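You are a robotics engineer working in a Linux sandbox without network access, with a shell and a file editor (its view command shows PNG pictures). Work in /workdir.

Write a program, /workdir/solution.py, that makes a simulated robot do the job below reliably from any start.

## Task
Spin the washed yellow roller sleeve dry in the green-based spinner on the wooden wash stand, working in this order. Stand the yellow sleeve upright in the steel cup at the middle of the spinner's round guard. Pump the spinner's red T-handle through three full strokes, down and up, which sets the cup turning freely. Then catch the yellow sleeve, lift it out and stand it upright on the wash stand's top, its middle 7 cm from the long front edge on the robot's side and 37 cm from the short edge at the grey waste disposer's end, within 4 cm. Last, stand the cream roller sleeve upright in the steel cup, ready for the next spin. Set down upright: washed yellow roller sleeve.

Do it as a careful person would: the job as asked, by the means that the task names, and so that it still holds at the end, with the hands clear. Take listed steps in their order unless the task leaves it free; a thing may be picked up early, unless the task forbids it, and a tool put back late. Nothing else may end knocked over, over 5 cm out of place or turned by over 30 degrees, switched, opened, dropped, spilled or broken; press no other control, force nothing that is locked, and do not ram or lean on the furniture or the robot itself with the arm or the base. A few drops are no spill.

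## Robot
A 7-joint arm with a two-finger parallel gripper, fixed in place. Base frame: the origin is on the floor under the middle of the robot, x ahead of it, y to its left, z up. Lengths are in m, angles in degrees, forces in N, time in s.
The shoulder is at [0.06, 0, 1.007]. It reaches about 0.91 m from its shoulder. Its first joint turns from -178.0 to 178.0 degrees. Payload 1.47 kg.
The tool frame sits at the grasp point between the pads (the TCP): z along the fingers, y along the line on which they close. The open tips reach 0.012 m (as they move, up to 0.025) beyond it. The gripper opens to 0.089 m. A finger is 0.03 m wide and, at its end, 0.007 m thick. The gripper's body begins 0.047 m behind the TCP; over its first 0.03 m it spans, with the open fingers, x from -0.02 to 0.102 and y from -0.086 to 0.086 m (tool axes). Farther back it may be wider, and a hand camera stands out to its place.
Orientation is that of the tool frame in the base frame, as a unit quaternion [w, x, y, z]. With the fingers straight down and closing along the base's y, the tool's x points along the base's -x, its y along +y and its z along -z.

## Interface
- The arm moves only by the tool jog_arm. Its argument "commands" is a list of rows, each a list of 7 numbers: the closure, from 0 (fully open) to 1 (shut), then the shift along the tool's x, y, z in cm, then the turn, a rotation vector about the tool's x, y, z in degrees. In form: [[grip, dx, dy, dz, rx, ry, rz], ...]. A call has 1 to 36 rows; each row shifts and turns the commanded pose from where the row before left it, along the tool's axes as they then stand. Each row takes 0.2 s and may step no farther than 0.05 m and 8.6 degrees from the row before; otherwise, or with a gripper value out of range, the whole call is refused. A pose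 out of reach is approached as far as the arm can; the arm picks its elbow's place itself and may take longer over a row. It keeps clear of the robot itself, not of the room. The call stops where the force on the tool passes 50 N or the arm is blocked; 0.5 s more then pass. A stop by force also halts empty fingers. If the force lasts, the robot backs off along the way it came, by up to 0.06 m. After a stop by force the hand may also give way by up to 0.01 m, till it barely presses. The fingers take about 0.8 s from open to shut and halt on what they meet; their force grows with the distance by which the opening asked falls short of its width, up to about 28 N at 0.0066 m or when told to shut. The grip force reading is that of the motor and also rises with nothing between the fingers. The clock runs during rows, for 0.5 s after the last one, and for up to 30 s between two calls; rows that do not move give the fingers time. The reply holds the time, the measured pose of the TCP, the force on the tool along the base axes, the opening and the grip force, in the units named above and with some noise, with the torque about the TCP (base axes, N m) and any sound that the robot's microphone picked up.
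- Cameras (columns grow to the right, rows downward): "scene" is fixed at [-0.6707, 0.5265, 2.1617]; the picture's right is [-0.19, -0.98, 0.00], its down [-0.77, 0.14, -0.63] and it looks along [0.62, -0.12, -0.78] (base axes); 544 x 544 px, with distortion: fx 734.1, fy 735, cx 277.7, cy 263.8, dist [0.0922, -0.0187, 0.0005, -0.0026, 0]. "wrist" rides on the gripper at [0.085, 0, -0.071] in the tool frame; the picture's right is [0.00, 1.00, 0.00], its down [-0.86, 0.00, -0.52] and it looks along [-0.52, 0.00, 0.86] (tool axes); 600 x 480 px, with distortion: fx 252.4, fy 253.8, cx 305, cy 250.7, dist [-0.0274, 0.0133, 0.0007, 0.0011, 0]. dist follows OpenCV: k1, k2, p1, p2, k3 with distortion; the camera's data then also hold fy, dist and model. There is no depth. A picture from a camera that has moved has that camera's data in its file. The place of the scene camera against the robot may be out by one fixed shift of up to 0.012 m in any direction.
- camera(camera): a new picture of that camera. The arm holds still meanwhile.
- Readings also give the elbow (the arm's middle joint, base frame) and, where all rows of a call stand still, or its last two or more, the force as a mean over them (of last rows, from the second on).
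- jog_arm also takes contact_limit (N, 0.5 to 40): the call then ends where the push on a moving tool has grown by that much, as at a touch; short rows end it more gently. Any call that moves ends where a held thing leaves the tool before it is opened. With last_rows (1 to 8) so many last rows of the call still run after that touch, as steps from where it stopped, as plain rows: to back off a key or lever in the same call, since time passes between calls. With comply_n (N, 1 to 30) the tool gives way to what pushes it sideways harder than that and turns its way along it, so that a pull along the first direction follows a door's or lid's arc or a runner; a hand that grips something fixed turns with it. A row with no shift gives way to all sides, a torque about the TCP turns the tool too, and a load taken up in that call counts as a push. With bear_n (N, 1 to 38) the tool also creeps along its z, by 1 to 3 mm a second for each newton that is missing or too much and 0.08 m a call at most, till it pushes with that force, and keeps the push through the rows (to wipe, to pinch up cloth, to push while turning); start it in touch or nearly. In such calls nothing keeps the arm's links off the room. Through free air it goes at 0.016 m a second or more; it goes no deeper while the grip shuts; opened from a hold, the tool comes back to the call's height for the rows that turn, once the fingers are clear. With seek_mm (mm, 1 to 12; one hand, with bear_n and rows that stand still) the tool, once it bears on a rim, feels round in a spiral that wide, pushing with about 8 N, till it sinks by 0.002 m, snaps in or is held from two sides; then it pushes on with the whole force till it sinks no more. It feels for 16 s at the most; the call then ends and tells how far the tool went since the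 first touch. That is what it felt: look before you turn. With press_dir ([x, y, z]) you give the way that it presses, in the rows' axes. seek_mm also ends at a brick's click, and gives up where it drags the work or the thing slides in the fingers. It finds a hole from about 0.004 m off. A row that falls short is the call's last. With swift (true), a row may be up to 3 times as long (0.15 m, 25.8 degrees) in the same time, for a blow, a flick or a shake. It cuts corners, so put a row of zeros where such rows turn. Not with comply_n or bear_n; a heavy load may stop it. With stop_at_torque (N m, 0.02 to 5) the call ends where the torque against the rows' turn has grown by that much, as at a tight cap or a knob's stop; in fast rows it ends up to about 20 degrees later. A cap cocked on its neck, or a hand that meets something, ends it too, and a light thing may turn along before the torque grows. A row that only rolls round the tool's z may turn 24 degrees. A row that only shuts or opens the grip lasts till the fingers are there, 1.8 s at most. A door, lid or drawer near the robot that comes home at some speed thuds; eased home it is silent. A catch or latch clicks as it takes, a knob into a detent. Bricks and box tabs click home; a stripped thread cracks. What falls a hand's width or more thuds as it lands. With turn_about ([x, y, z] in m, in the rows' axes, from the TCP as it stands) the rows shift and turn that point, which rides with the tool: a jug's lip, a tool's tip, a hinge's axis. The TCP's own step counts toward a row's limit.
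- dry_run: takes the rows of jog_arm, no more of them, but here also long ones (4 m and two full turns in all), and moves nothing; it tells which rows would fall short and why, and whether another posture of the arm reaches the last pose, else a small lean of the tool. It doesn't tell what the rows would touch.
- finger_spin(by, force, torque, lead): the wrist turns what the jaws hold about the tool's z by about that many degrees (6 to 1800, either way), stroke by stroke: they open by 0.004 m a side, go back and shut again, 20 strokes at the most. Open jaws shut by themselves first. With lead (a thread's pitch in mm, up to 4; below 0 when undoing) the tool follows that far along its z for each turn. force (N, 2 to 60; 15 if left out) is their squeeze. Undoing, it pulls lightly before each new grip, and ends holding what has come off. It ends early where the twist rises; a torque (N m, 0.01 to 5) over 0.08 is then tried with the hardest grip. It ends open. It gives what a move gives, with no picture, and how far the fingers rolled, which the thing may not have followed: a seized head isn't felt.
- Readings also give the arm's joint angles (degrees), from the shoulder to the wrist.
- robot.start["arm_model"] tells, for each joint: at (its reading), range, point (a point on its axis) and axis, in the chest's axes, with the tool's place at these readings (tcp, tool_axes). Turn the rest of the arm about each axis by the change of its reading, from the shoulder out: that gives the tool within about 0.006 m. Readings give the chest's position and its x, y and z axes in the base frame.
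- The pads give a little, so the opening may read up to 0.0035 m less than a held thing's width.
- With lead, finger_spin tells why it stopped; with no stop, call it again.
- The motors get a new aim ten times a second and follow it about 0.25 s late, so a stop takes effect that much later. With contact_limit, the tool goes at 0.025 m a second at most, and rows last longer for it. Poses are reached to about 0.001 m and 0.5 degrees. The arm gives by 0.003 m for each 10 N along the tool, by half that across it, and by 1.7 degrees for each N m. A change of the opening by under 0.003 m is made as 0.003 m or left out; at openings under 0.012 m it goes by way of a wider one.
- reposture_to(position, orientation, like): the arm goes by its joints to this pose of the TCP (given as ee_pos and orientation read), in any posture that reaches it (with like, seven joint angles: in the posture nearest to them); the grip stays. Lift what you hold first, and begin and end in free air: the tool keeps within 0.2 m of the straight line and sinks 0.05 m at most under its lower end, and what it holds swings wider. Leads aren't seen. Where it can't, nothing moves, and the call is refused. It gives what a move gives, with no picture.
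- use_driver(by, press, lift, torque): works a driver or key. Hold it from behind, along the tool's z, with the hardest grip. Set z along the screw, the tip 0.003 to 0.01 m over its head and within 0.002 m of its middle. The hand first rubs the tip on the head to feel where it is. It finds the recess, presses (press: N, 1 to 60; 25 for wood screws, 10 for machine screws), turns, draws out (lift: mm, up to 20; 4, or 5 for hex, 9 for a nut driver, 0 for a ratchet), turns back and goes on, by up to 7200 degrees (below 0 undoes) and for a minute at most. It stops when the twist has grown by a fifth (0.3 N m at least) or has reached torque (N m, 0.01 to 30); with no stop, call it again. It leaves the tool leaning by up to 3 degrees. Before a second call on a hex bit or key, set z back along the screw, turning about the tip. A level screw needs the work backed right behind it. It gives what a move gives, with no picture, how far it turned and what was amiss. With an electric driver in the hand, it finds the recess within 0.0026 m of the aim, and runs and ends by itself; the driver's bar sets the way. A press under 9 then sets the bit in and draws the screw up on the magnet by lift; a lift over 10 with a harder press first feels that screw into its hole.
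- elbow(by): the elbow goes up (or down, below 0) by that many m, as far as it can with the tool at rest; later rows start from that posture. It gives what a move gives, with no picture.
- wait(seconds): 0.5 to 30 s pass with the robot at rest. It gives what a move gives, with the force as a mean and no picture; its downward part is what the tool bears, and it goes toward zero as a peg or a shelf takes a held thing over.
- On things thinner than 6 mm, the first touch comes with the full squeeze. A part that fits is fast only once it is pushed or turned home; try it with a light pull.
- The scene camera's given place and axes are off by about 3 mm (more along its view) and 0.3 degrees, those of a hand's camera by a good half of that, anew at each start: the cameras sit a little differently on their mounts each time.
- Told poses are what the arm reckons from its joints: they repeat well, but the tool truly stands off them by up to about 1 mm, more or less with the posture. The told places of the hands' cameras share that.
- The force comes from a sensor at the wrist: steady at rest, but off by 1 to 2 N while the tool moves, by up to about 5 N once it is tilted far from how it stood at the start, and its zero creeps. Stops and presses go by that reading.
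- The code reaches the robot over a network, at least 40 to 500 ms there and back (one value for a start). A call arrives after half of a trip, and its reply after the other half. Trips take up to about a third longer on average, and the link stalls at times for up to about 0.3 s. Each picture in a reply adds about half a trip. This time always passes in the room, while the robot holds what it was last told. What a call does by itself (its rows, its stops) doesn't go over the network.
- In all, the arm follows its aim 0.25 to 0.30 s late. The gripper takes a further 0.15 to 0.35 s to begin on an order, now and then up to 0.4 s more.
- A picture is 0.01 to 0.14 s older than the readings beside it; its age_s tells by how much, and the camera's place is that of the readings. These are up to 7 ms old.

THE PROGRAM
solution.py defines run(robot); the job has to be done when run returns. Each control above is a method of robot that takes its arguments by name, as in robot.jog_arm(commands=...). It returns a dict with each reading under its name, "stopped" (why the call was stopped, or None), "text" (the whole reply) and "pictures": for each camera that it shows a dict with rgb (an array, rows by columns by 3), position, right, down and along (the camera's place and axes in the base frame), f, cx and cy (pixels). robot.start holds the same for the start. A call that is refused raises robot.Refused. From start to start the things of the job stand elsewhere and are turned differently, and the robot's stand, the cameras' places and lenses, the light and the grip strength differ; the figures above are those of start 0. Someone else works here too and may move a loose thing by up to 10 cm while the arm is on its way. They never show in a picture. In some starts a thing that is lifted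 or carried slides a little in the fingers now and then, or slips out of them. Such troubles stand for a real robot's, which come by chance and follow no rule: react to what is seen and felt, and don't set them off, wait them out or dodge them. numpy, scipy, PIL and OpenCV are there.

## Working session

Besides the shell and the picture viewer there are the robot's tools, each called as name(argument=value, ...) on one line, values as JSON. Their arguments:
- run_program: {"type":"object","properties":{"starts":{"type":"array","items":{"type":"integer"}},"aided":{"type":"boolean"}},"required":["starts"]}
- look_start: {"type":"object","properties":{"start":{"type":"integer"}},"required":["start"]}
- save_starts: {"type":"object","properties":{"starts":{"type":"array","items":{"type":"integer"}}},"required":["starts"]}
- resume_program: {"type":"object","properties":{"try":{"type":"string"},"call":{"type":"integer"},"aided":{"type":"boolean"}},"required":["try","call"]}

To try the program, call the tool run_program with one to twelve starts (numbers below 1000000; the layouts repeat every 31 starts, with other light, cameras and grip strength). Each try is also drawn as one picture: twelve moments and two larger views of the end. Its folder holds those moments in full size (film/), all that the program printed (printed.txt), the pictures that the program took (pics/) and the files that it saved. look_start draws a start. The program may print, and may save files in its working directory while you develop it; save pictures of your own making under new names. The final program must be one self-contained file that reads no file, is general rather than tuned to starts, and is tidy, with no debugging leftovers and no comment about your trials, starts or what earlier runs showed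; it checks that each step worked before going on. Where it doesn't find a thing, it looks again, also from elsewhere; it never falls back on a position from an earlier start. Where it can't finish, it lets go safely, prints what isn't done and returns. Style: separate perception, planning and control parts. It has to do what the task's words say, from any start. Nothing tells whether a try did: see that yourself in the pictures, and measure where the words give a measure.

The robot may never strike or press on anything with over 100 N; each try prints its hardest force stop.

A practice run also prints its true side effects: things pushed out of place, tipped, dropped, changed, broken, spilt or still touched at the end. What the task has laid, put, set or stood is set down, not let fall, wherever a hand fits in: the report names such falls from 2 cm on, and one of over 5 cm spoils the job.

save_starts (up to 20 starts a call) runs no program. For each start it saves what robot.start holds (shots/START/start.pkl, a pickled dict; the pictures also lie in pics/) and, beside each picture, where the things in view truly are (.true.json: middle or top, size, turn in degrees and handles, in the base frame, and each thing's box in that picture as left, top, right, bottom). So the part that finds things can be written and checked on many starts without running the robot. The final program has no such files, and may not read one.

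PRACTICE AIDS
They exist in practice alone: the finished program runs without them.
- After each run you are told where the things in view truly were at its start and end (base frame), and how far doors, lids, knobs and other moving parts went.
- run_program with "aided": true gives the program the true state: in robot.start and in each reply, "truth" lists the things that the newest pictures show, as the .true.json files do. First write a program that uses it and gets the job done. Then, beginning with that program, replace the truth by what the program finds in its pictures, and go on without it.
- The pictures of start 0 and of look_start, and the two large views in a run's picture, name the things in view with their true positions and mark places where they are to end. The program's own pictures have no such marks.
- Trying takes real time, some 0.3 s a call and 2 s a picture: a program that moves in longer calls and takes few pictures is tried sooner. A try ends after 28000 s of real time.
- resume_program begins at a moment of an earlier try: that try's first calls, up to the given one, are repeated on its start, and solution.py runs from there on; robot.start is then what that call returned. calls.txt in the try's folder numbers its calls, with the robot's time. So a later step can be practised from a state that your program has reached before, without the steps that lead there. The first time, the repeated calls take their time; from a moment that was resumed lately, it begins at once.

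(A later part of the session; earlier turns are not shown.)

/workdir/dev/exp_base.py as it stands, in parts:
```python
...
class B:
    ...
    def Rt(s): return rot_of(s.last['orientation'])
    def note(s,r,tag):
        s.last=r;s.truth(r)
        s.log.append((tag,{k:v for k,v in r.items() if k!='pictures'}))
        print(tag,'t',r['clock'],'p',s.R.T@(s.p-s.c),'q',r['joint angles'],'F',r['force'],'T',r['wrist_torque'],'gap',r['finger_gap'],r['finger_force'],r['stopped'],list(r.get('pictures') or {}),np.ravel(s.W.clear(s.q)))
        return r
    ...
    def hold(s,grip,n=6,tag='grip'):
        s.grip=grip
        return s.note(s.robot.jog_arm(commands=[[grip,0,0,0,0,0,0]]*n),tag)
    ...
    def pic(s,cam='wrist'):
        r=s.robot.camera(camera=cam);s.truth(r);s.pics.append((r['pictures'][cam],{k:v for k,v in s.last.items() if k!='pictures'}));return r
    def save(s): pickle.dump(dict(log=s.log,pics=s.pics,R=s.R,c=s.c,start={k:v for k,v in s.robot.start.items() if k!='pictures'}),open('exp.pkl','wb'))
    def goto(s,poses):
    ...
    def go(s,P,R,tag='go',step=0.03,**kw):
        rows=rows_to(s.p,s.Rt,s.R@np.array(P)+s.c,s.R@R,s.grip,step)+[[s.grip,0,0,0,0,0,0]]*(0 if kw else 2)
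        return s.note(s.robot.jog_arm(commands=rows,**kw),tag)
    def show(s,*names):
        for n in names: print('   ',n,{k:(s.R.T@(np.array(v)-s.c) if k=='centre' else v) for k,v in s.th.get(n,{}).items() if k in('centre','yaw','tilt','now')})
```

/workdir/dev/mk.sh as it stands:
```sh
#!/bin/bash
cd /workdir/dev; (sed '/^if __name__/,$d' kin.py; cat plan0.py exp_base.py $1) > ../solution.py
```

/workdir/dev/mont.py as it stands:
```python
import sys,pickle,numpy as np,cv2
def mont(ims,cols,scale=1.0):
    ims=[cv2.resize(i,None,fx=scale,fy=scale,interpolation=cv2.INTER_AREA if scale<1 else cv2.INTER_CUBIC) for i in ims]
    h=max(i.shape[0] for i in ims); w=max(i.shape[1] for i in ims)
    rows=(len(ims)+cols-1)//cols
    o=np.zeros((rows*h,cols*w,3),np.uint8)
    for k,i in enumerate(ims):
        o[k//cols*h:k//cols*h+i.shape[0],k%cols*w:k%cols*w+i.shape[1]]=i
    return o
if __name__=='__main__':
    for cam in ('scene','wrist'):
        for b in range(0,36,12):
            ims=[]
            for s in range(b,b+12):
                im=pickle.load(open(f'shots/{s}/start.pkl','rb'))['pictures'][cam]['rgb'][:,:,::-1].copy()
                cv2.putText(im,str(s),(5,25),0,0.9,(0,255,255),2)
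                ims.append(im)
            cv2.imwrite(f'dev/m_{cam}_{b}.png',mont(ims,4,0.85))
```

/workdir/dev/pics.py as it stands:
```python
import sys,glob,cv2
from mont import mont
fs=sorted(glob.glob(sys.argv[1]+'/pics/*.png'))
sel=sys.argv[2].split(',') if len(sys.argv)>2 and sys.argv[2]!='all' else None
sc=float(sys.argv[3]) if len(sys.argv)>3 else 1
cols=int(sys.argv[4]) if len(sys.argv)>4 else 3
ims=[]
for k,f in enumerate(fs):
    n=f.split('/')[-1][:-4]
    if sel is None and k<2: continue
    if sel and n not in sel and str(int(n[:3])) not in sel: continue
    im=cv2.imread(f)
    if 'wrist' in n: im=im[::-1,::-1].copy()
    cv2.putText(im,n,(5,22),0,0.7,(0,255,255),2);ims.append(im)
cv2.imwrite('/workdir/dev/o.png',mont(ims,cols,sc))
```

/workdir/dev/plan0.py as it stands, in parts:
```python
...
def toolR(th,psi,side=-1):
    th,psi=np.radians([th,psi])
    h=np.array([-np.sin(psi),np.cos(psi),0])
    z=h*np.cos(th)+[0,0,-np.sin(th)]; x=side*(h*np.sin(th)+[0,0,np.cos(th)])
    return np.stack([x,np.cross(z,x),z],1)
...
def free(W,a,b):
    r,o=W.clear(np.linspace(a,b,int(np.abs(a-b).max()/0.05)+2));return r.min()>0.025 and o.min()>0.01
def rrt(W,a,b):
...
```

View /workdir/dev/o.png

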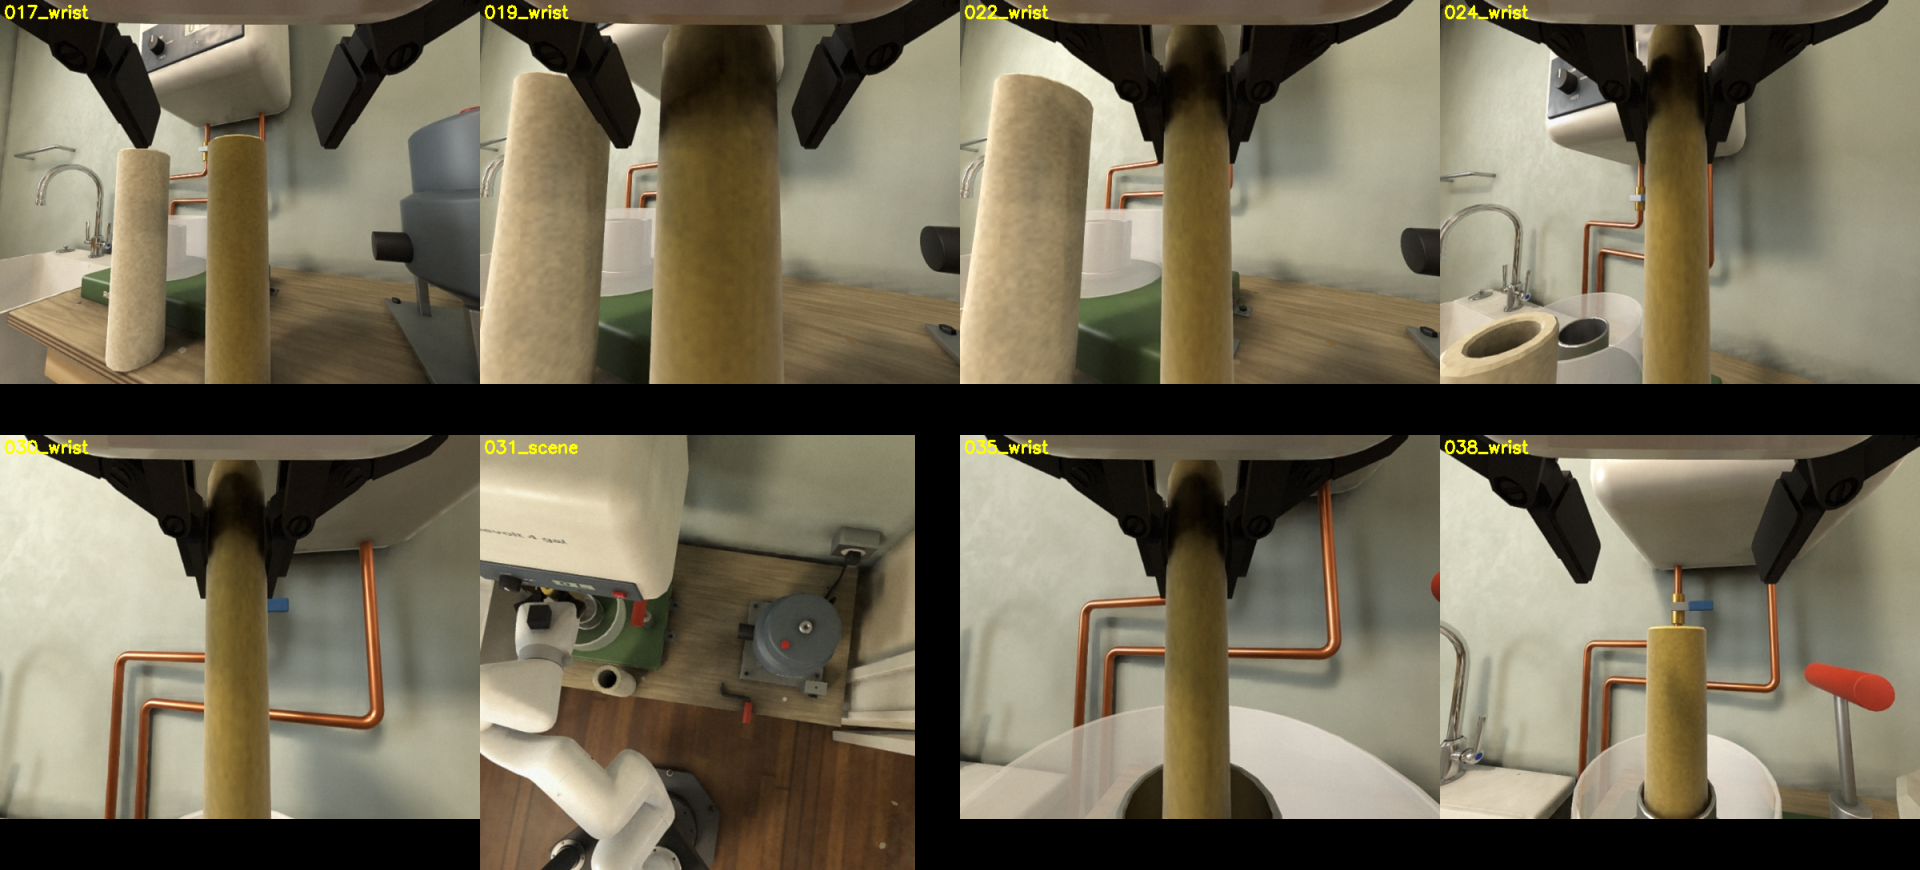

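```bash
cd /workdir/dev; sed -i 's/return r.min()>0.025 and o.min()>0.01/return r.min()>0.02 and o.min()>0.0/' plan0.py; cat > e2.py <<'E'
def run(robot):
    b=B(robot);Y=np.array([*b.sl[0],0.9+0.19]);A=np.array
    R1=toolR(25,25);R2=toolR(25,10);h=lambda R:R[:,2]*[1,1,0]/np.linalg.norm(R[:2,2])
    g=Y-0.006*R1[:,2];cup=A([-.25,-.0205,.952+.19])-0.006*R2[:,2]
    P=[(g-0.12*h(R1)+[0,0,.08],R1),(g-0.08*h(R1),R1),(g,R1),(g+[0,0,.245],R1),(A([-.17,-.17,1.335]),R2),(A([-.25,-.14,1.335]),R2),(A([-.25,-.12,1.27]),R2),(cup+[0,-.05,.115],R2),(cup+[0,0,.09],R2),(cup,R2),(cup-0.12*R2[:,2]+[0,0,.02],R2)]
    b.goto(P);b.go(*P[1]);b.go(*P[2])
    for gp in (0.35,0.39,0.43,0.47,0.51):
        b.hold(gp,1);b.hold(gp,3)
    b.pic();b.show('washed roller sleeve')
    b.go(*P[3]);b.pic();b.show('washed roller sleeve');b.note(robot.wait(seconds=1),'wait')
    for k in (4,5,6,7,8): b.go(*P[k])
    b.pic();b.show('washed roller sleeve')
    b.go(cup-[0,0,.005],R2,step=0.01,contact_limit=3);b.note(robot.wait(seconds=1),'wait');b.pic();b.show('washed roller sleeve')
    b.hold(0,1);b.go(*P[-1]);b.pic();b.show('washed roller sleeve')
    b.W.sleeves[0]=(-.25,-.02)
    R3=toolR(45,0,1);H=A([-.1,-.025,1.143])-0.008*R3[:,2]
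    P=[(H-0.1*R3[:,2]+[0,-.1,0],R3),(H-0.08*R3[:,2],R3),(H,R3),(H-[0,0,.08],R3)]
    b.go(A([-.2,-.25,1.27]),R2)
    b.goto(P);b.hold(0.4,1);b.go(*P[1]);b.pic();b.go(*P[2]);b.hold(1,1);b.pic()
    for dz in (.02,.04,.06,.075,.08,.083,.06,.03,0,-.003):
        b.go(H-[0,0,dz],R3,'pump %.3f'%dz,step=0.01);b.pic();b.show('roller spinner plunger','roller spinner spindle')
    for k in range(2):
        b.go(H-[0,0,.08],R3,step=0.02);b.pic();b.show('roller spinner plunger','roller spinner spindle','washed roller sleeve')
        b.go(H,R3,step=0.02)
    b.hold(0.4,1);b.go(*P[1]);b.go(P[1][0]+[0,-.05,.03],toolR(25,25,1))
    for k in range(8):
        b.pic();b.show('roller spinner plunger','roller spinner spindle','washed roller sleeve');b.note(robot.wait(seconds=0.5 if k<3 else 4),'wait')
    b.save()
E
./mk.sh e2.py
```

```text
(no output)
```

run_program(starts=[1], aided=true)

```text
start 1: the program ran to its end; ended at 144 s after 104 calls; force stops 0; side effects: none; picture: runs/009_start1/film.png
truly, at the start (base frame, m): washed roller sleeve middle [0.376, 0.351, 1.014], turned 2.0 degrees; roller spinner cup top [0.318, 0.615, 0.952], turned -45.0 degrees; roller spinner plunger middle [0.424, 0.509, 1.122], slid to -0.0 (shut 0.0, open 0.08); wash stand top top [0.509, 0.453, 0.9], turned -45.0 degrees; roller sleeve middle [0.283, 0.429, 1.014], turned -60.0 degrees; water heater switch middle [0.404, 0.475, 1.415], turned to -7.0 degrees (shut -7.0, open 7.0); water heater thermostat middle [0.279, 0.59, 1.405], turned to 0.0 degrees (shut 0.0, open 160.0); waste disposer reset button middle [0.612, 0.265, 1.162], slid to -0.0 (shut 0.0, open 0.003)
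truly, at the end (base frame, m): washed roller sleeve middle [0.317, 0.616, 1.066], turned -16.0 degrees; roller spinner plunger middle [0.424, 0.509, 1.122], slid to -0.0 (shut 0.0, open 0.08); wash stand top top [0.509, 0.453, 0.9], turned -45.0 degrees; roller sleeve middle [0.283, 0.429, 1.014], turned -60.0 degrees; water heater switch middle [0.404, 0.475, 1.415], turned to -7.0 degrees (shut -7.0, open 7.0); water heater thermostat middle [0.279, 0.59, 1.405], turned to 0.0 degrees (shut 0.0, open 160.0); water heater inlet valve middle [0.432, 0.724, 1.23], turned to 90.0 degrees (shut 90.0, open 0.0); waste disposer reset button middle [0.612, 0.265, 1.162], slid to -0.0 (shut 0.0, open 0.003); roller spinner spindle middle [0.318, 0.615, 0.97], turned to 7554.2 degrees (shut 0.0, open 360.0); hex crank wrench middle [0.475, 0.225, 0.907], turned -45.0 degrees; waste disposer shaft middle [0.665, 0.269, 0.986], turned to 0.0 degrees (shut 0.0, open 360.0)
truly, parts that move: roller spinner plunger slides from 0 (shut) to 80 (open) mm: -0 at the start, -0 to 80 on the way, -0 at the end; water heater switch turns from -7 (shut) to 7 (open) degrees: -7 at the start, -7 to -7 on the way, -7 at the end; water heater thermostat turns from 0 (shut) to 160 (open) degrees: 0 at the start, 0 to 0 on the way, 0 at the end; waste disposer reset button slides from 0 (shut) to 3 (open) mm: -0 at the start, -0 to -0 on the way, -0 at the end; roller spinner spindle turns from 0 (shut) to 360 (open) degrees: 0 at the start, 0 to 7554.2 on the way, 7554.2 at the end; waste disposer shaft turns from 0 (shut) to 360 (open) degrees: 0 at the start, 0 to 0 on the way, 0 at the end; waste disposer switch turns from -7 (shut) to 7 (open) degrees: -7 at the start, -7 to -7 on the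 way, -7 at the end; water heater inlet valve turns from 90 (shut) to 0 (open) degrees: 90 at the start, 90 to 90 on the way, 90 at the end
54.2}
    washed roller sleeve {'centre': array([-0.251 , -0.0205,  1.066 ]), 'yaw': -16.0, 'tilt': 0}
wait t 119.6 p [-0.1001 -0.1365  1.2344] q [-26.3, 49.0, 131.1, 104.8, 105.2, -53.9, -139.8] F [0.9, -1.0, -0.1] T [0.06, 0.07, 0.17] gap 0.053 0.0 None [] [0.0751 0.1337]
    roller spinner plunger {'centre': array([-0.0997, -0.0205,  1.122 ]), 'now': -0.0}
    roller spinner spindle {'centre': array([-0.2496, -0.0205,  0.97  ]), 'now': 7554.2}
    washed roller sleeve {'centre': array([-0.251 , -0.0205,  1.066 ]), 'yaw': -16.0, 'tilt': 0}
wait t 124.4 p [-0.1001 -0.1365  1.2344] q [-26.3, 49.0, 131.1, 104.8, 105.2, -53.9, -139.8] F [0.9, -1.1, -0.1] T [0.07, 0.07, 0.17] gap 0.053 0.0 None [] [0.0751 0.1337]
    roller spinner plunger {'centre': array([-0.0997, -0.0205,  1.122 ]), 'now': -0.0}
    roller spinner spindle {'centre': array([-0.2496, -0.0205,  0.97  ]), 'now': 7554.2}
    washed roller sleeve {'centre': array([-0.251 , -0.0205,  1.066 ]), 'yaw': -16.0, 'tilt': 0}
wait t 129.2 p [-0.1001 -0.1365  1.2344] q [-26.3, 49.0, 131.1, 104.8, 105.2, -53.9, -139.8] F [1.3, -1.0, -0.2] T [0.08, 0.08, 0.21] gap 0.053 0.1 None [] [0.0751 0.1337]
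    roller spinner plunger {'centre': array([-0.0997, -0.0205,  1.122 ]), 'now': -0.0}
    roller spinner spindle {'centre': array([-0.2496, -0.0205,  0.97  ]), 'now': 7554.2}
    washed roller sleeve {'centre': array([-0.251 , -0.0205,  1.066 ]), 'yaw': -16.0, 'tilt': 0}
wait t 134.0 p [-0.1001 -0.1365  1.2344] q [-26.3, 49.0, 131.1, 104.8, 105.2, -53.9, -139.8] F [1.1, -1.0, -0.3] T [0.09, 0.07, 0.19] gap 0.053 0.0 None [] [0.0751 0.1337]
    roller spinner plunger {'centre': array([-0.0997, -0.0205,  1.122 ]), 'now': -0.0}
    roller spinner spindle {'centre': array([-0.2496, -0.0205,  0.97  ]), 'now': 7554.2}
    washed roller sleeve {'centre': array([-0.251 , -0.0205,  1.066 ]), 'yaw': -16.0, 'tilt': 0}
wait t 138.8 p [-0.1001 -0.1365  1.2344] q [-26.3, 49.0, 131.1, 104.8, 105.2, -53.9, -139.8] F [1.2, -1.3, -0.5] T [0.12, 0.07, 0.22] gap 0.053 0.0 None [] [0.0751 0.1337]
    roller spinner plunger {'centre': array([-0.0997, -0.0205,  1.122 ]), 'now': -0.0}
    roller spinner spindle {'centre': array([-0.2496, -0.0205,  0.97  ]), 'now': 7554.2}
    washed roller sleeve {'centre': array([-0.251 , -0.0205,  1.066 ]), 'yaw': -16.0, 'tilt': 0}
wait t 143.5 p [-0.1001 -0.1365  1.2344] q [-26.3, 49.0, 131.1, 104.8, 105.2, -53.9, -139.8] F [1.0, -1.2, -0.2] T [0.08, 0.07, 0.19] gap 0.053 0.2 None [] [0.0751 0.1337]
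```

```bash
cd /workdir; sed -E 's/ q \[[^]]*\]//; s/None \[\]//; s/.centre.: array\(\[-0.(0997|2496)[^)]*\), //; s/stopped in row ([0-9]+): .* got/STOP\1/' runs/009_start1/printed.txt | grep -v "^repo" | head -84 | cut -c1-150; grep ^repo runs/009_start1/printed.txt | awk '{printf "%s | ", $0}'
```

```text
posture [0.7004 0.0442 0.0578 0.3815 0.2809] [-52.  79. 151. 133. 113. -64.  33.] [-16.   8. 111.  99. 113. -44.  71.]
settle t 21.1 p [ 0.031  -0.2803  1.1721] F [0.9, -0.8, -0.4] T [0.08, 0.05, 0.17] gap 0.0887 0.1  [0.0864 0.1175]
go t 22.8 p [ 0.0143 -0.2437  1.0927] F [1.1, -1.0, -0.5] T [0.1, 0.05, 0.19] gap 0.0887 0.0  [0.0477 0.1184]
go t 24.5 p [-0.0204 -0.1708  1.0926] F [0.6, -0.9, -0.2] T [0.06, 0.04, 0.12] gap 0.0887 0.1  [0.0096 0.1332]
grip t 25.9 p [-0.0204 -0.1708  1.0927] F [0.9, -1.0, -0.4] T [0.09, 0.04, 0.15] gap 0.0581 0.1  [0.0103 0.1332]
grip t 27.2 p [-0.0204 -0.1708  1.0927] F [0.9, -1.0, -0.3] T [0.08, 0.04, 0.14] gap 0.0581 0.1  [0.0103 0.1332]
grip t 28.7 p [-0.0204 -0.1708  1.0928] F [1.1, -1.2, -0.1] T [0.1, 0.03, 0.17] gap 0.0544 0.8  [0.0103 0.1332]
grip t 29.9 p [-0.0204 -0.1708  1.0928] F [1.1, -0.9, 0.1] T [0.08, 0.03, 0.15] gap 0.0544 1.4  [0.0103 0.1332]
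grip t 31.0 p [-0.0202 -0.1708  1.093 ] F [1.1, -1.2, 0.1] T [0.1, 0.06, 0.17] gap 0.05 1.6  [0.0103 0.1332]
grip t 32.3 p [-0.0202 -0.1708  1.093 ] F [1.2, -1.3, 0.8] T [0.07, 0.03, 0.15] gap 0.0496 1.2  [0.0102 0.133 ]
grip t 33.6 p [-0.0201 -0.1706  1.093 ] F [0.9, -1.4, 0.4] T [0.11, 0.03, 0.14] gap 0.0462 2.2  [0.0104 0.1332]
grip t 34.8 p [-0.0201 -0.1706  1.093 ] F [1.1, -1.3, 0.5] T [0.1, 0.04, 0.17] gap 0.0462 2.0  [0.0102 0.133 ]
grip t 35.9 p [-0.0198 -0.1706  1.093 ] F [1.3, -1.5, 2.3] T [0.1, 0.04, 0.18] gap 0.0435 3.6  [0.0097 0.1329]
grip t 37.2 p [-0.0198 -0.1706  1.093 ] F [1.1, -1.6, 2.2] T [0.14, 0.01, 0.16] gap 0.0435 3.2  [0.0097 0.1329]
    washed roller sleeve {'centre': array([-0.0233, -0.1662,  1.014 ]), 'yaw': 3.0, 'tilt': 0}
go t 40.2 p [-0.0194 -0.1703  1.3373] F [1.3, -1.0, -1.3] T [0.15, 0.06, 0.22] gap 0.0435 2.7  [0.0926 0.1378]
    washed roller sleeve {'centre': array([-0.024 , -0.1655,  1.258 ]), 'yaw': 3.0, 'tilt': 1}
wait t 42.0 p [-0.0194 -0.1703  1.3371] F [1.1, -1.0, -1.2] T [0.14, 0.05, 0.2] gap 0.0435 3.3  [0.0929 0.1378]
go t 44.3 p [-0.1703 -0.1694  1.3344] F [0.6, -1.0, -1.2] T [0.11, 0.0, 0.13] gap 0.0435 2.7  [0.0807 0.0474]
go t 46.0 p [-0.2498 -0.1397  1.3356] F [0.4, -1.1, -1.2] T [0.12, -0.03, 0.12] gap 0.0435 3.0  [0.0509 0.0078]
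go t 47.6 p [-0.2505 -0.1205  1.2691] F [0.4, -1.1, -1.0] T [0.11, 0.0, 0.13] gap 0.0435 2.8  [0.0681 0.0167]
go t 49.1 p [-0.2487 -0.0759  1.2606] F [0.5, -0.8, -1.1] T [0.08, 0.0, 0.13] gap 0.0435 2.9  [0.055  0.0107]
go t 50.6 p [-0.2479 -0.0255  1.2342] F [0.4, -1.1, -1.3] T [0.14, -0.03, 0.13] gap 0.0435 2.6  [0.024  0.0391]
    washed roller sleeve {'centre': array([-0.2503, -0.0198,  1.155 ]), 'yaw': -13.0, 'tilt': 0}
go t 55.4 p [-0.2507 -0.0259  1.1445] F [0.4, -1.1, -0.9] T [0.09, -0.01, 0.13] gap 0.0435 2.9 STOP10 [] [0.0351 0.0042]
wait t 57.0 p [-0.2498 -0.0258  1.1449] F [0.6, -0.9, -1.2] T [0.11, -0.02, 0.12] gap 0.0435 2.1  [0.0355 0.0045]
    washed roller sleeve {'centre': array([-0.251 , -0.0205,  1.067 ]), 'yaw': -10.0, 'tilt': 0}
grip t 58.9 p [-0.2499 -0.0257  1.145 ] F [0.4, -0.8, -0.8] T [0.12, -0.04, 0.1] gap 0.0887 0.0  [0.0354 0.0048]
go t 61.0 p [-0.2298 -0.1332  1.2152] F [0.5, -0.9, -0.6] T [0.1, -0.01, 0.12] gap 0.0887 0.0  [0.0569 0.0662]
    washed roller sleeve {'centre': array([-0.251 , -0.0205,  1.066 ]), 'yaw': -8.0, 'tilt': 0}
go t 63.2 p [-0.1993 -0.25    1.2696] F [0.5, -0.9, -0.8] T [0.13, -0.02, 0.12] gap 0.0887 0.0  [0.1237 0.0313]
posture [0.2642 0.0147 0.0865 0.2    0.1043] [ -11.   35.  123.   93.  111.  -84. -119.] [  13.   46.   88.   86.   95.  -66. -119.]
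settle t 77.1 p [-0.1    -0.2015  1.2193] F [-0.1, -0.8, -0.8] T [0.14, -0.08, 0.05] gap 0.0887 0.0  [0.0682 0.0855]
grip t 78.6 p [-0.1    -0.2015  1.2193] F [0.0, -0.8, -0.7] T [0.14, -0.06, 0.06] gap 0.0527 0.0  [0.0682 0.0855]
go t 80.4 p [-0.1007 -0.087   1.205 ] F [-0.1, -1.3, -0.7] T [0.17, -0.05, 0.08] gap 0.0527 0.0  [0.0073 0.0959]
go t 82.3 p [-0.1002 -0.0305  1.1485] F [0.2, -1.4, -1.0] T [0.21, -0.04, 0.11] gap 0.0527 0.0  [0.0207 0.1065]
grip t 83.8 p [-0.0986 -0.0307  1.149 ] F [1.5, -2.8, 0.0] T [-0.09, -0.22, -0.03] gap 0.0258 28.1  [0.0209 0.1065]
pump 0.020 t 85.6 p [-0.0987 -0.0308  1.135 ] F [4.3, -2.9, 9.5] T [0.0, -0.36, 0.04] gap 0.0258 27.7  [0.0074 0.1119]
    roller spinner plunger {'now': 0.0137}
    roller spinner spindle {'now': 443.3}
pump 0.040 t 87.5 p [-0.0988 -0.0308  1.1126] F [5.9, -5.5, 15.1] T [0.32, -0.43, -0.02] gap 0.0258 28.2  [-0.0084  0.1181]
    roller spinner plunger {'now': 0.0363}
    roller spinner spindle {'now': 1230.8}
pump 0.060 t 89.3 p [-0.0986 -0.0305  1.0912] F [7.6, -7.0, 20.6] T [0.28, -0.38, 0.09] gap 0.0258 28.0  [-0.0099  0.1227]
    roller spinner plunger {'now': 0.0574}
    roller spinner spindle {'now': 1987.5}
pump 0.075 t 91.0 p [-0.0989 -0.0307  1.0764] F [9.7, -6.5, 23.8] T [0.21, -0.49, -0.12] gap 0.0258 27.8  [-0.0084  0.1267]
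    roller spinner plunger {'now': 0.0722}
    roller spinner spindle {'now': 2581.4}
pump 0.080 t 92.4 p [-0.0988 -0.0306  1.0699] F [10.9, -7.6, 25.6] T [0.24, -0.6, -0.05] gap 0.0258 27.4  [-0.0052  0.1281]
    roller spinner plunger {'now': 0.0787}
    roller spinner spindle {'now': 2953.7}
pump 0.083 t 93.9 p [-0.099  -0.0307  1.0679] F [11.8, -8.6, 28.3] T [0.2, -0.54, -0.02] gap 0.0258 28.2  [-0.0045  0.1273]
    roller spinner plunger {'now': 0.08}
    roller spinner spindle {'now': 3081.0}
pump 0.060 t 95.7 p [-0.0988 -0.0306  1.0838] F [11.2, -10.8, 21.6] T [0.24, -0.56, -0.08] gap 0.0258 28.3  [-0.0109  0.1231]
    roller spinner plunger {'now': 0.0642}
    roller spinner spindle {'now': 3081.0}
pump 0.030 t 97.8 p [-0.0987 -0.0307  1.1129] F [10.4, -12.3, 14.2] T [-0.09, -0.52, -0.03] gap 0.0258 28.3  [-0.009   0.1168]
    roller spinner plunger {'now': 0.0347}
    roller spinner spindle {'now': 3110.7}
pump 0.000 t 99.8 p [-0.0986 -0.0308  1.1444] F [9.1, -13.0, 6.4] T [0.1, -0.49, -0.02] gap 0.0258 27.4  [0.0165 0.1069]
    roller spinner plunger {'now': 0.0033}
    roller spinner spindle {'now': 3110.7}
pump -0.003 t 101.3 p [-0.0988 -0.0308  1.1476] F [7.9, -17.6, -0.9] T [-0.05, -0.31, 0.06] gap 0.0258 27.9  [0.0193 0.1065]
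    roller spinner plunger {'now': -0.0}
    roller spinner spindle {'now': 3110.7}
go t 103.3 p [-0.0989 -0.031   1.0825] F [8.9, -21.3, 22.3] T [-0.12, -0.44, -0.2] gap 0.0258 27.9  [-0.0089  0.1265]
    roller spinner plunger {'now': 0.0644}
    roller spinner spindle {'now': 5024.9}
    washed roller sleeve {'centre': array([-0.251 , -0.0205,  1.066 ]), 'yaw': -26.0, 'tilt': 0}
go t 105.4 p [-0.0989 -0.0308  1.1401] F [7.5, -21.4, 7.7] T [-0.28, -0.48, -0.36] gap 0.0258 27.9  [0.0124 0.1071]
go t 107.2 p [-0.0991 -0.0306  1.0781] F [8.0, -28.4, 23.0] T [-0.13, -0.52, -0.33] gap 0.0258 28.0  [-0.009   0.1261]
    roller spinner plunger {'now': 0.0682}
    roller spinner spindle {'now': 7140.7}
    washed roller sleeve {'centre': array([-0.2503, -0.0198,  1.066 ]), 'yaw': -70.0, 'tilt': 0}
go t 109.3 p [-0.0985 -0.0306  1.1388] F [7.5, -26.3, 7.6] T [-0.31, -0.49, -0.38] gap 0.0258 28.4  [0.0109 0.1079]
grip t 111.8 p [-0.0986 -0.0308  1.1432] F [0.0, -1.2, -0.8] T [0.17, -0.06, 0.09] gap 0.053 0.0  [0.0157 0.1073]
go t 113.5 p [-0.1122 -0.0837  1.1965] F [0.1, -1.0, -0.7] T [0.16, -0.03, 0.07] gap 0.053 0.1  [0.0081 0.0995]
go t 115.7 p [-0.1001 -0.1366  1.2345] F [0.7, -1.2, -0.2] T [0.08, 0.05, 0.15] gap 0.053 0.1  [0.0751 0.1337]
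    roller spinner plunger {'now': -0.0}
    roller spinner spindle {'now': 7554.2}
    washed roller sleeve {'centre': array([-0.251 , -0.0205,  1.066 ]), 'yaw': -16.0, 'tilt': 0}
wait t 117.0 p [-0.1001 -0.1365  1.2344] F [1.0, -1.1, 0.0] T [0.05, 0.07, 0.18] gap 0.053 0.2  [0.0751 0.1337]
repo 2.8 [ 10.7  -0.4 -12.9   0.3   1.6  -0.   -1.1] | repo 4.5 [ 0.9  0.3 -0.4 -0.6 -0.4  0.3  0.2] | repo 5.9 [ 0.3 -0.1 -0.5 -0.   0.   0.1  0. ] | repo 7.1 [ 0.1 -0.3 -0.4  0.1  0.4  0.2 -0.1] | repo 8.4 [ 0.1  0.4  0.4  0.1 -0.4 -0.4 -0. ] | repo 9.6 [ 0.4  0.7  0.2  0.1 -0.7 -0.6  0.1] | repo 11.6 [-3.  -4.5 -1.2 -0.3  5.   4.  -1. ] | repo 12.8 [-7.9 -9.2 -1.2 -0.1  9.   9.8 -0.5] | repo 15.0 [-22.9 -19.6   2.2   1.8  10.8  23.    6.8] | repo 16.5 [-33.8 -21.3   6.8   7.9  -9.3  31.7  29.1] | repo 18.4 [-0.6 -0.  -0.1  0.3  0.3  0.7 -0.2] | repo 20.1 [-28.3 -17.6  -5.5  -5.5  33.4  22.4 -29.8] | repo 64.8 [ 0.3  0.3 -0.   0.2 -0.2 -0.   0.1] | repo 66.0 [ 2.3  1.  -1.1  0.  -1.  -1.1  0.3] | repo 67.3 [ 2.4  1.2 -0.8  0.4 -1.7 -1.4  0.6] | repo 68.5 [ 2.   0.8 -0.8 -0.2 -0.9 -1.2  0.1] | repo 69.8 [ 2.6  1.2 -0.8 -0.2 -1.5 -1.7  0.2] | repo 71.0 [ 1.   0.7 -0.1  0.4 -1.  -0.7  0.7] | repo 72.3 [-3.2 -1.9  0.8 -0.1  2.2  2.1 -0.9] | repo 73.5 [-1.3 -1.2 -0.1 -0.2  1.2  1.1 -0.5] | repo 74.8 [ 0.1  0.1 -0.  -0.1 -0.  -0.1 -0.4] | repo 76.0 [ 0.5  0.2 -0.1 -0.  -0.3 -0.5  0.1] | 
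```

```bash
cd /workdir
sed -n '24,36p;55,66p' runs/009_start1/calls.txt | tr '\n' ';'; cat > solution.py <<'E'
import numpy as np
from scipy.spatial.transform import Rotation as Rot
np.set_printoptions(precision=4,suppress=True,linewidth=170)
R=Rot.from_euler('z',-45,degrees=True).as_matrix();c=np.array([.509,.453,0])
def run(robot):
    print(list(robot.start))
    G=0.55;last=[robot.wait(seconds=0.5)]
    def rel(d,n=1,pad=2,**kw):
        q=last[0]['orientation'];Rt=Rot.from_quat(q[1:]+q[:1]).as_matrix()
        r=robot.jog_arm(commands=[[G]+[float(v) for v in Rt.T@R@np.array(d)*100/n]+[0,0,0]]*n+[[G,0,0,0,0,0,0]]*(0 if kw else pad),**kw);last[0]=r;return r
    def pos(): return R.T@(np.array(last[0]['ee_pos'])-c)
    def tr():
        t={x['name']:x for x in robot.camera(camera='wrist')['truth']}.get('washed roller sleeve')
        return t and (R.T@(np.array(t['centre'])-c),t['tilt'])
    rel([0,0,0]);p0=pos();print(p0,tr(),last[0]['finger_gap'],last[0]['finger_force'])
    for d in ([0,0],[.004,0],[-.004,0],[0,.003],[0,-.003],[.007,0],[0,.005],[0,-.005],[.011,0],[0,.008],[0,-.008]):
        rel(p0+[*d,0]-pos());rel(p0+[*d,0]-pos());f0=np.array(last[0]['force']);t0=np.array(last[0]['wrist_torque'])
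        r=rel([0,0,-.04],8,contact_limit=2.0);f=R.T@(r['force']-f0);z=pos()-p0;st=r['stopped'] is not None
        r=rel([0,0,0],1,3)
        print(d,'stop',st,z,'F',f,'then',R.T@(r['force']-f0),R.T@(r['wrist_torque']-t0),tr())
        rel([0,0,p0[2]-pos()[2]],2)
    print(tr())
E
```

```text
24 35.9 s jog_arm;25 37.2 s jog_arm;26 37.3 s camera;27 40.2 s jog_arm;28 40.4 s camera;29 42.0 s wait;30 44.3 s jog_arm;31 46.0 s jog_arm;32 47.6 s jog_arm;33 49.1 s jog_arm;34 50.6 s jog_arm;35 50.7 s camera;36 55.4 s jog_arm;55 80.4 s jog_arm;56 80.5 s camera;57 82.3 s jog_arm;58 83.8 s jog_arm;59 83.9 s camera;60 85.6 s jog_arm;61 85.7 s camera;62 87.5 s jog_arm;63 87.6 s camera;64 89.3 s jog_arm;65 89.4 s camera;66 91.0 s jog_arm;
```

resume_program(try="runs/009_start1", call=34, aided=true)

```text
start 1: the program ran to its end; ended at 142 s after 70 calls; force stops 0; side effects: wet sleeve was dropped, not set down; washed roller sleeve was let fall 8 cm into its place; picture: runs/010_start1/film.png
truly, at the start (base frame, m): washed roller sleeve middle [0.376, 0.351, 1.014], turned 2.0 degrees; roller spinner cup top [0.318, 0.615, 0.952], turned -45.0 degrees; roller spinner plunger middle [0.424, 0.509, 1.122], slid to -0.0 (shut 0.0, open 0.08); wash stand top top [0.509, 0.453, 0.9], turned -45.0 degrees; roller sleeve middle [0.283, 0.429, 1.014], turned -60.0 degrees; water heater switch middle [0.404, 0.475, 1.415], turned to -7.0 degrees (shut -7.0, open 7.0); water heater thermostat middle [0.279, 0.59, 1.405], turned to 0.0 degrees (shut 0.0, open 160.0); waste disposer reset button middle [0.612, 0.265, 1.162], slid to -0.0 (shut 0.0, open 0.003)
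truly, at the end (base frame, m): washed roller sleeve middle [0.318, 0.615, 1.066], turned 1.0 degrees; roller spinner plunger middle [0.424, 0.509, 1.122], slid to -0.0 (shut 0.0, open 0.08); wash stand top top [0.509, 0.453, 0.9], turned -45.0 degrees; roller sleeve middle [0.283, 0.429, 1.014], turned -60.0 degrees; water heater inlet valve middle [0.432, 0.724, 1.23], turned to 90.0 degrees (shut 90.0, open 0.0); water heater thermostat middle [0.279, 0.59, 1.405], turned to 0.0 degrees (shut 0.0, open 160.0); water heater switch middle [0.404, 0.475, 1.415], turned to -7.0 degrees (shut -7.0, open 7.0); roller spinner spindle middle [0.318, 0.615, 0.97], turned to -1.3 degrees (shut 0.0, open 360.0)
truly, parts that move: roller spinner plunger slides from 0 (shut) to 80 (open) mm: -0 at the start, -0 to -0 on the way, -0 at the end; water heater switch turns from -7 (shut) to 7 (open) degrees: -7 at the start, -7 to -7 on the way, -7 at the end; water heater thermostat turns from 0 (shut) to 160 (open) degrees: 0 at the start, 0 to 0 on the way, 0 at the end; waste disposer reset button slides from 0 (shut) to 3 (open) mm: -0 at the start, -0 to -0 on the way, -0 at the end; roller spinner spindle turns from 0 (shut) to 360 (open) degrees: 0 at the start, -1.4 to 0.4 on the way, -1.3 at the end; waste disposer shaft turns from 0 (shut) to 360 (open) degrees: 0 at the start, 0 to 0 on the way, 0 at the end; waste disposer switch turns from -7 (shut) to 7 (open) degrees: -7 at the start, -7 to -7 on the way, -7 at the end; water heater inlet valve turns from 90 (shut) to 0 (open) degrees: 90 at the start, 90 to 90 on the way, 90 at the end
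['stopped', 'text', 'clock', 'ee_pos', 'orientation', 'force', 'mean force', 'wrist_torque', 'finger_gap', 'finger_force', 'joint angles', 'elbow', "joints allow a turn about the tool's z of", 'chest position', 'chest axes', 'truth', 'pictures', 'arm_model']
[-0.248  -0.0252  1.2339] (array([-0.2482, -0.0219,  1.066 ]), 1) 0.0496 0.1
[0, 0] stop True [-0.0002  0.0001 -0.0298] F [-0.      0.2828 -0.2   ] then [-0.      0.1414  0.8   ] [ 0.0707 -0.0141  0.01  ] (array([-0.2496, -0.0205,  1.066 ]), 0)
[0.004, 0] stop True [ 0.0042 -0.0008 -0.03  ] F [-0.0707  0.2121  0.3   ] then [0.3536 0.0707 1.6   ] [ 0.1344 -0.0636 -0.03  ] (array([-0.2496, -0.0205,  1.066 ]), 0)
[-0.004, 0] stop True [-0.003   0.0001 -0.0291] F [-0.0707 -0.2121  0.2   ] then [-0.2121  0.2121 -0.2   ] [ 0.0283  0.     -0.03  ] (array([-0.2496, -0.0205,  1.066 ]), 0)
[0, 0.003] stop True [ 0.0003  0.0031 -0.029 ] F [ 0.0707 -0.3536  0.2   ] then [ 0.1414 -0.1414  0.    ] [0.0283 0.     0.01  ] (array([-0.2496, -0.0205,  1.066 ]), 0)
[0, -0.003] stop True [-0.0006 -0.0029 -0.0297] F [-0.     -0.2828 -0.2   ] then [-0.2121 -0.2121  0.7   ] [ 0.0071 -0.0212 -0.04  ] (array([-0.2496, -0.0205,  1.066 ]), 0)
[0.007, 0] stop True [ 0.0064  0.0003 -0.03  ] F [ 0.1414 -0.     -0.2   ] then [ 0.     -0.1414  0.8   ] [0.0354 0.0212 0.    ] (array([-0.2496, -0.0205,  1.066 ]), 0)
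[0, 0.005] stop True [ 0.0003  0.0047 -0.0295] F [-0.2121  0.2121 -0.4   ] then [-0.2121 -0.0707  0.    ] [ 0.0071 -0.0071 -0.02  ] (array([-0.2496, -0.0205,  1.066 ]), 0)
[0, -0.005] stop True [-0.0009 -0.0049 -0.0299] F [-0.2828 -0.2828 -0.1   ] then [ 0.2121 -0.0707  0.5   ] [-0.0212  0.0071  0.02  ] (array([-0.2496, -0.0205,  1.066 ]), 0)
[0.011, 0] stop True [ 0.0112  0.0001 -0.0381] F [ 0.2828 -0.1414  1.    ] then [ 0.3536 -0.0707  0.8   ] [-0.0495  0.0354  0.05  ] (array([-0.2503, -0.0198,  1.066 ]), 1)
[0, 0.008] stop True [ 0.0006  0.0083 -0.0296] F [ 0.     -0.1414  0.2   ] then [0.2121 0.2121 0.5   ] [-0.0283 -0.      0.03  ] (array([-0.2496, -0.0205,  1.066 ]), 0)
[0, -0.008] stop True [-0.0001 -0.0085 -0.0292] F [0. 0. 1.] then [-0.     -0.1414  0.4   ] [ 0.0071 -0.0071  0.    ] (array([-0.2496, -0.0205,  1.066 ]), 0)
(array([-0.2496, -0.0205,  1.066 ]), 0)
```

```bash
cd /workdir; cat > solution.py <<'E'
import numpy as np
def run(robot):
    def show(tag,r): print(tag,r['clock'],r['finger_gap'],r['finger_force'],r['force'],r['stopped'],[t['centre'] for t in robot.camera(camera='wrist')['truth'] if t['name']=='washed roller sleeve'])
    show('start',robot.start)
    show('wait',robot.wait(seconds=0.5))
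    for g in (0.51,0.51,0.55,0.55,0.55,0.55,0.55):
        show(g,robot.jog_arm(commands=[[g,0,0,0,0,0,0]]))
E
```

```text
(no output)
```

resume_program(try="runs/009_start1", call=34, aided=true)

```text
start 1: the program ran to its end; ended at 61 s after 17 calls; force stops 0; side effects: wet sleeve was dropped, not set down; washed roller sleeve was let fall 8 cm into its place; picture: runs/011_start1/film.png
truly, at the start (base frame, m): washed roller sleeve middle [0.376, 0.351, 1.014], turned 2.0 degrees; roller spinner cup top [0.318, 0.615, 0.952], turned -45.0 degrees; roller spinner plunger middle [0.424, 0.509, 1.122], slid to -0.0 (shut 0.0, open 0.08); wash stand top top [0.509, 0.453, 0.9], turned -45.0 degrees; roller sleeve middle [0.283, 0.429, 1.014], turned -60.0 degrees; water heater switch middle [0.404, 0.475, 1.415], turned to -7.0 degrees (shut -7.0, open 7.0); water heater thermostat middle [0.279, 0.59, 1.405], turned to 0.0 degrees (shut 0.0, open 160.0); waste disposer reset button middle [0.612, 0.265, 1.162], slid to -0.0 (shut 0.0, open 0.003)
truly, at the end (base frame, m): washed roller sleeve middle [0.319, 0.616, 1.066], turned 3.0 degrees; roller spinner plunger middle [0.424, 0.509, 1.122], slid to -0.0 (shut 0.0, open 0.08); wash stand top top [0.509, 0.453, 0.9], turned -45.0 degrees; roller sleeve middle [0.283, 0.429, 1.014], turned -60.0 degrees; water heater inlet valve middle [0.432, 0.724, 1.23], turned to 90.0 degrees (shut 90.0, open 0.0); water heater thermostat middle [0.279, 0.59, 1.405], turned to 0.0 degrees (shut 0.0, open 160.0); water heater switch middle [0.404, 0.475, 1.415], turned to -7.0 degrees (shut -7.0, open 7.0); roller spinner spindle middle [0.318, 0.615, 0.97], turned to 0.1 degrees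 (shut 0.0, open 360.0)
truly, parts that move: roller spinner plunger slides from 0 (shut) to 80 (open) mm: -0 at the start, -0 to -0 on the way, -0 at the end; water heater switch turns from -7 (shut) to 7 (open) degrees: -7 at the start, -7 to -7 on the way, -7 at the end; water heater thermostat turns from 0 (shut) to 160 (open) degrees: 0 at the start, 0 to 0 on the way, 0 at the end; waste disposer reset button slides from 0 (shut) to 3 (open) mm: -0 at the start, -0 to -0 on the way, -0 at the end; water heater inlet valve turns from 90 (shut) to 0 (open) degrees: 90 at the start, 90 to 90 on the way, 90 at the end; roller spinner spindle turns from 0 (shut) to 360 (open) degrees: 0 at the start, 0 to 0.1 on the way, 0.1 at the end
start 50.6 0.0435 2.8 [0.4, -1.1, -1.3] None [[0.318, 0.616, 1.155]]
wait 51.9 0.0435 3.2 [0.4, -1.4, -1.1] None [[0.318, 0.616, 1.155]]
0.51 52.9 0.0435 2.7 [0.7, -1.2, -1.1] None [[0.318, 0.616, 1.155]]
0.51 54.0 0.0435 2.4 [0.5, -1.1, -1.0] None [[0.318, 0.616, 1.155]]
0.55 56.2 0.0496 0.0 [0.6, -1.3, -0.6] stopped in row 1: the held thing left the tool; the commanded pose is now the measured one [[0.319, 0.616, 1.066]]
0.55 57.2 0.0401 0.0 [0.6, -1.2, -0.7] None [[0.319, 0.616, 1.066]]
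0.55 58.3 0.0401 0.0 [0.6, -1.2, -0.6] None [[0.319, 0.616, 1.066]]
0.55 59.4 0.0401 0.0 [0.6, -1.2, -0.7] None [[0.319, 0.616, 1.066]]
0.55 60.4 0.0401 0.2 [0.5, -1.3, -0.5] None [[0.319, 0.616, 1.066]]
```

```bash
cd /workdir; cat > solution.py <<'E'
import numpy as np
from scipy.spatial.transform import Rotation as Rot
np.set_printoptions(precision=4,suppress=True,linewidth=170)
R=Rot.from_euler('z',-45,degrees=True).as_matrix();c=np.array([.509,.453,0])
def run(robot):
    G=0.51;last=[robot.wait(seconds=0.5)]
    def rel(d,n=1,pad=2,**kw):
        q=last[0]['orientation'];Rt=Rot.from_quat(q[1:]+q[:1]).as_matrix()
        r=robot.jog_arm(commands=[[G]+[float(v) for v in Rt.T@R@np.array(d)*100/n]+[0,0,0]]*n+[[G,0,0,0,0,0,0]]*(0 if kw else pad),**kw);last[0]=r;return r
    def pos(): return R.T@(np.array(last[0]['ee_pos'])-c)
    def tr():
        t={x['name']:x for x in robot.camera(camera='wrist')['truth']}.get('washed roller sleeve')
        return t and (R.T@(np.array(t['centre'])-c)-pos(),t['tilt'])
    rel([0,0,0]);p0=pos()+[-.0015,-.0007,0];print(p0,tr(),last[0]['finger_gap'],last[0]['finger_force'])
    for d in ([0,0],[.004,0],[-.004,0],[0,.003],[0,-.003],[.007,0],[0,.005],[0,-.005],[.011,0],[0,.008],[0,-.008]):
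        rel(p0+[*d,0]-pos());rel(p0+[*d,0]-pos());f0=np.array(last[0]['force']);t0=np.array(last[0]['wrist_torque'])
        r=rel([0,0,-.04],8,contact_limit=1.5);f=R.T@(r['force']-f0);z=pos()-p0;st=r['stopped'] is not None
        r=rel([0,0,0],1,3)
        print(d,'stop',st,z,'F',np.round(f,1),'then',np.round(R.T@(r['force']-f0),1),np.round(R.T@(r['wrist_torque']-t0),2),tr())
        rel([0,0,p0[2]-pos()[2]],2)
    print(tr())
E
```

```text
(no output)
```

resume_program(try="runs/009_start1", call=34, aided=true)

```text
start 1: the program ran to its end; ended at 138 s after 70 calls; force stops 0; side effects: wet sleeve is still touched; picture: runs/012_start1/film.png
truly, at the start (base frame, m): washed roller sleeve middle [0.376, 0.351, 1.014], turned 2.0 degrees; roller spinner cup top [0.318, 0.615, 0.952], turned -45.0 degrees; roller spinner plunger middle [0.424, 0.509, 1.122], slid to -0.0 (shut 0.0, open 0.08); wash stand top top [0.509, 0.453, 0.9], turned -45.0 degrees; roller sleeve middle [0.283, 0.429, 1.014], turned -60.0 degrees; water heater switch middle [0.404, 0.475, 1.415], turned to -7.0 degrees (shut -7.0, open 7.0); water heater thermostat middle [0.279, 0.59, 1.405], turned to 0.0 degrees (shut 0.0, open 160.0); waste disposer reset button middle [0.612, 0.265, 1.162], slid to -0.0 (shut 0.0, open 0.003)
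truly, at the end (base frame, m): washed roller sleeve middle [0.31, 0.61, 1.161], turned -5.0 degrees; roller spinner plunger middle [0.424, 0.509, 1.122], slid to -0.0 (shut 0.0, open 0.08); wash stand top top [0.509, 0.453, 0.9], turned -45.0 degrees; roller sleeve middle [0.283, 0.429, 1.014], turned -60.0 degrees; water heater inlet valve middle [0.432, 0.724, 1.23], turned to 90.0 degrees (shut 90.0, open 0.0); water heater thermostat middle [0.279, 0.59, 1.405], turned to 0.0 degrees (shut 0.0, open 160.0); water heater switch middle [0.404, 0.475, 1.415], turned to -7.0 degrees (shut -7.0, open 7.0); roller spinner spindle middle [0.318, 0.615, 0.97], turned to 3.8 degrees (shut 0.0, open 360.0)
truly, parts that move: roller spinner plunger slides from 0 (shut) to 80 (open) mm: -0 at the start, -0 to -0 on the way, -0 at the end; water heater switch turns from -7 (shut) to 7 (open) degrees: -7 at the start, -7 to -7 on the way, -7 at the end; water heater thermostat turns from 0 (shut) to 160 (open) degrees: 0 at the start, 0 to 0 on the way, 0 at the end; waste disposer reset button slides from 0 (shut) to 3 (open) mm: -0 at the start, -0 to -0 on the way, -0 at the end; water heater inlet valve turns from 90 (shut) to 0 (open) degrees: 90 at the start, 90 to 90 on the way, 90 at the end; roller spinner spindle turns from 0 (shut) to 360 (open) degrees: 0 at the start, 0 to 3.8 on the way, 3.8 at the end
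[-0.2496 -0.026   1.234 ] (array([-0.0023,  0.0055, -0.079 ]), 0) 0.0435 3.2
[0, 0] stop False [-0.0004 -0.0005 -0.0397] F [0.5 0.1 0.3] then [0.4 0.2 0.1] [-0.02  0.02  0.05] (array([-0.0018,  0.0052, -0.0793]), 0)
[0.004, 0] stop False [ 0.0042  0.0007 -0.0398] F [-0.1 -0.1 -0.1] then [ 0.3  0.  -0.2] [0.02 0.02 0.04] (array([-0.002 ,  0.0055, -0.0792]), 0)
[-0.004, 0] stop True [-0.0034  0.0006 -0.02  ] F [0.1 0.1 0.2] then [ 0.  -0.1  0. ] [ 0.    0.   -0.01] (array([-0.0023,  0.0049, -0.0775]), 1)
[0, 0.003] stop True [-0.001   0.0027 -0.0212] F [0.2 0.1 0.1] then [0.2 0.1 0.3] [-0.06  0.02  0.04] (array([-0.0018,  0.0049, -0.0769]), 1)
[0, -0.003] stop False [-0.0007 -0.0028 -0.0391] F [ 0.4  0.  -0.1] then [ 0.4 -0.1  0.1] [-0.    0.01  0.06] (array([-0.0023,  0.0054, -0.0767]), 1)
[0.007, 0] stop False [ 0.0073  0.0004 -0.0396] F [ 0.  -0.4  0.1] then [-0.1 -0.4  0.1] [ 0.02  0.01 -0.03] (array([-0.0029,  0.005 , -0.0764]), 1)
[0, 0.005] stop True [-0.0001  0.0056 -0.0219] F [-0.1  0.2  0.2] then [-0.3 -0.1 -0.1] [ 0.03 -0.01 -0.03] (array([-0.0018,  0.0048, -0.0763]), 1)
[0, -0.005] stop True [ 0.0004 -0.0047 -0.0222] F [-0.5 -0.4  0.2] then [-0.3 -0.4  0. ] [ 0.01 -0.03 -0.04] (array([-0.0018,  0.0045, -0.0751]), 0)
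[0.011, 0] stop True [ 0.0112  0.0005 -0.0232] F [0.1 0.1 0. ] then [0.1 0.3 0.1] [-0.03 -0.    0.02] (array([-0.0014,  0.0049, -0.074 ]), 0)
[0, 0.008] stop True [-0.0006  0.0078 -0.0237] F [-0.3 -0.6  0.3] then [-0.1 -0.4  0.1] [ 0.01 -0.   -0.01] (array([-0.0024,  0.0047, -0.0745]), 1)
[0, -0.008] stop True [-0.0005 -0.0084 -0.0245] F [0.1 0.1 0.1] then [ 0.2 -0.1  0. ] [0.02 0.02 0.03] (array([-0.0017,  0.0045, -0.0738]), 1)
(array([-0.0016,  0.0049, -0.0734]), 1)
```

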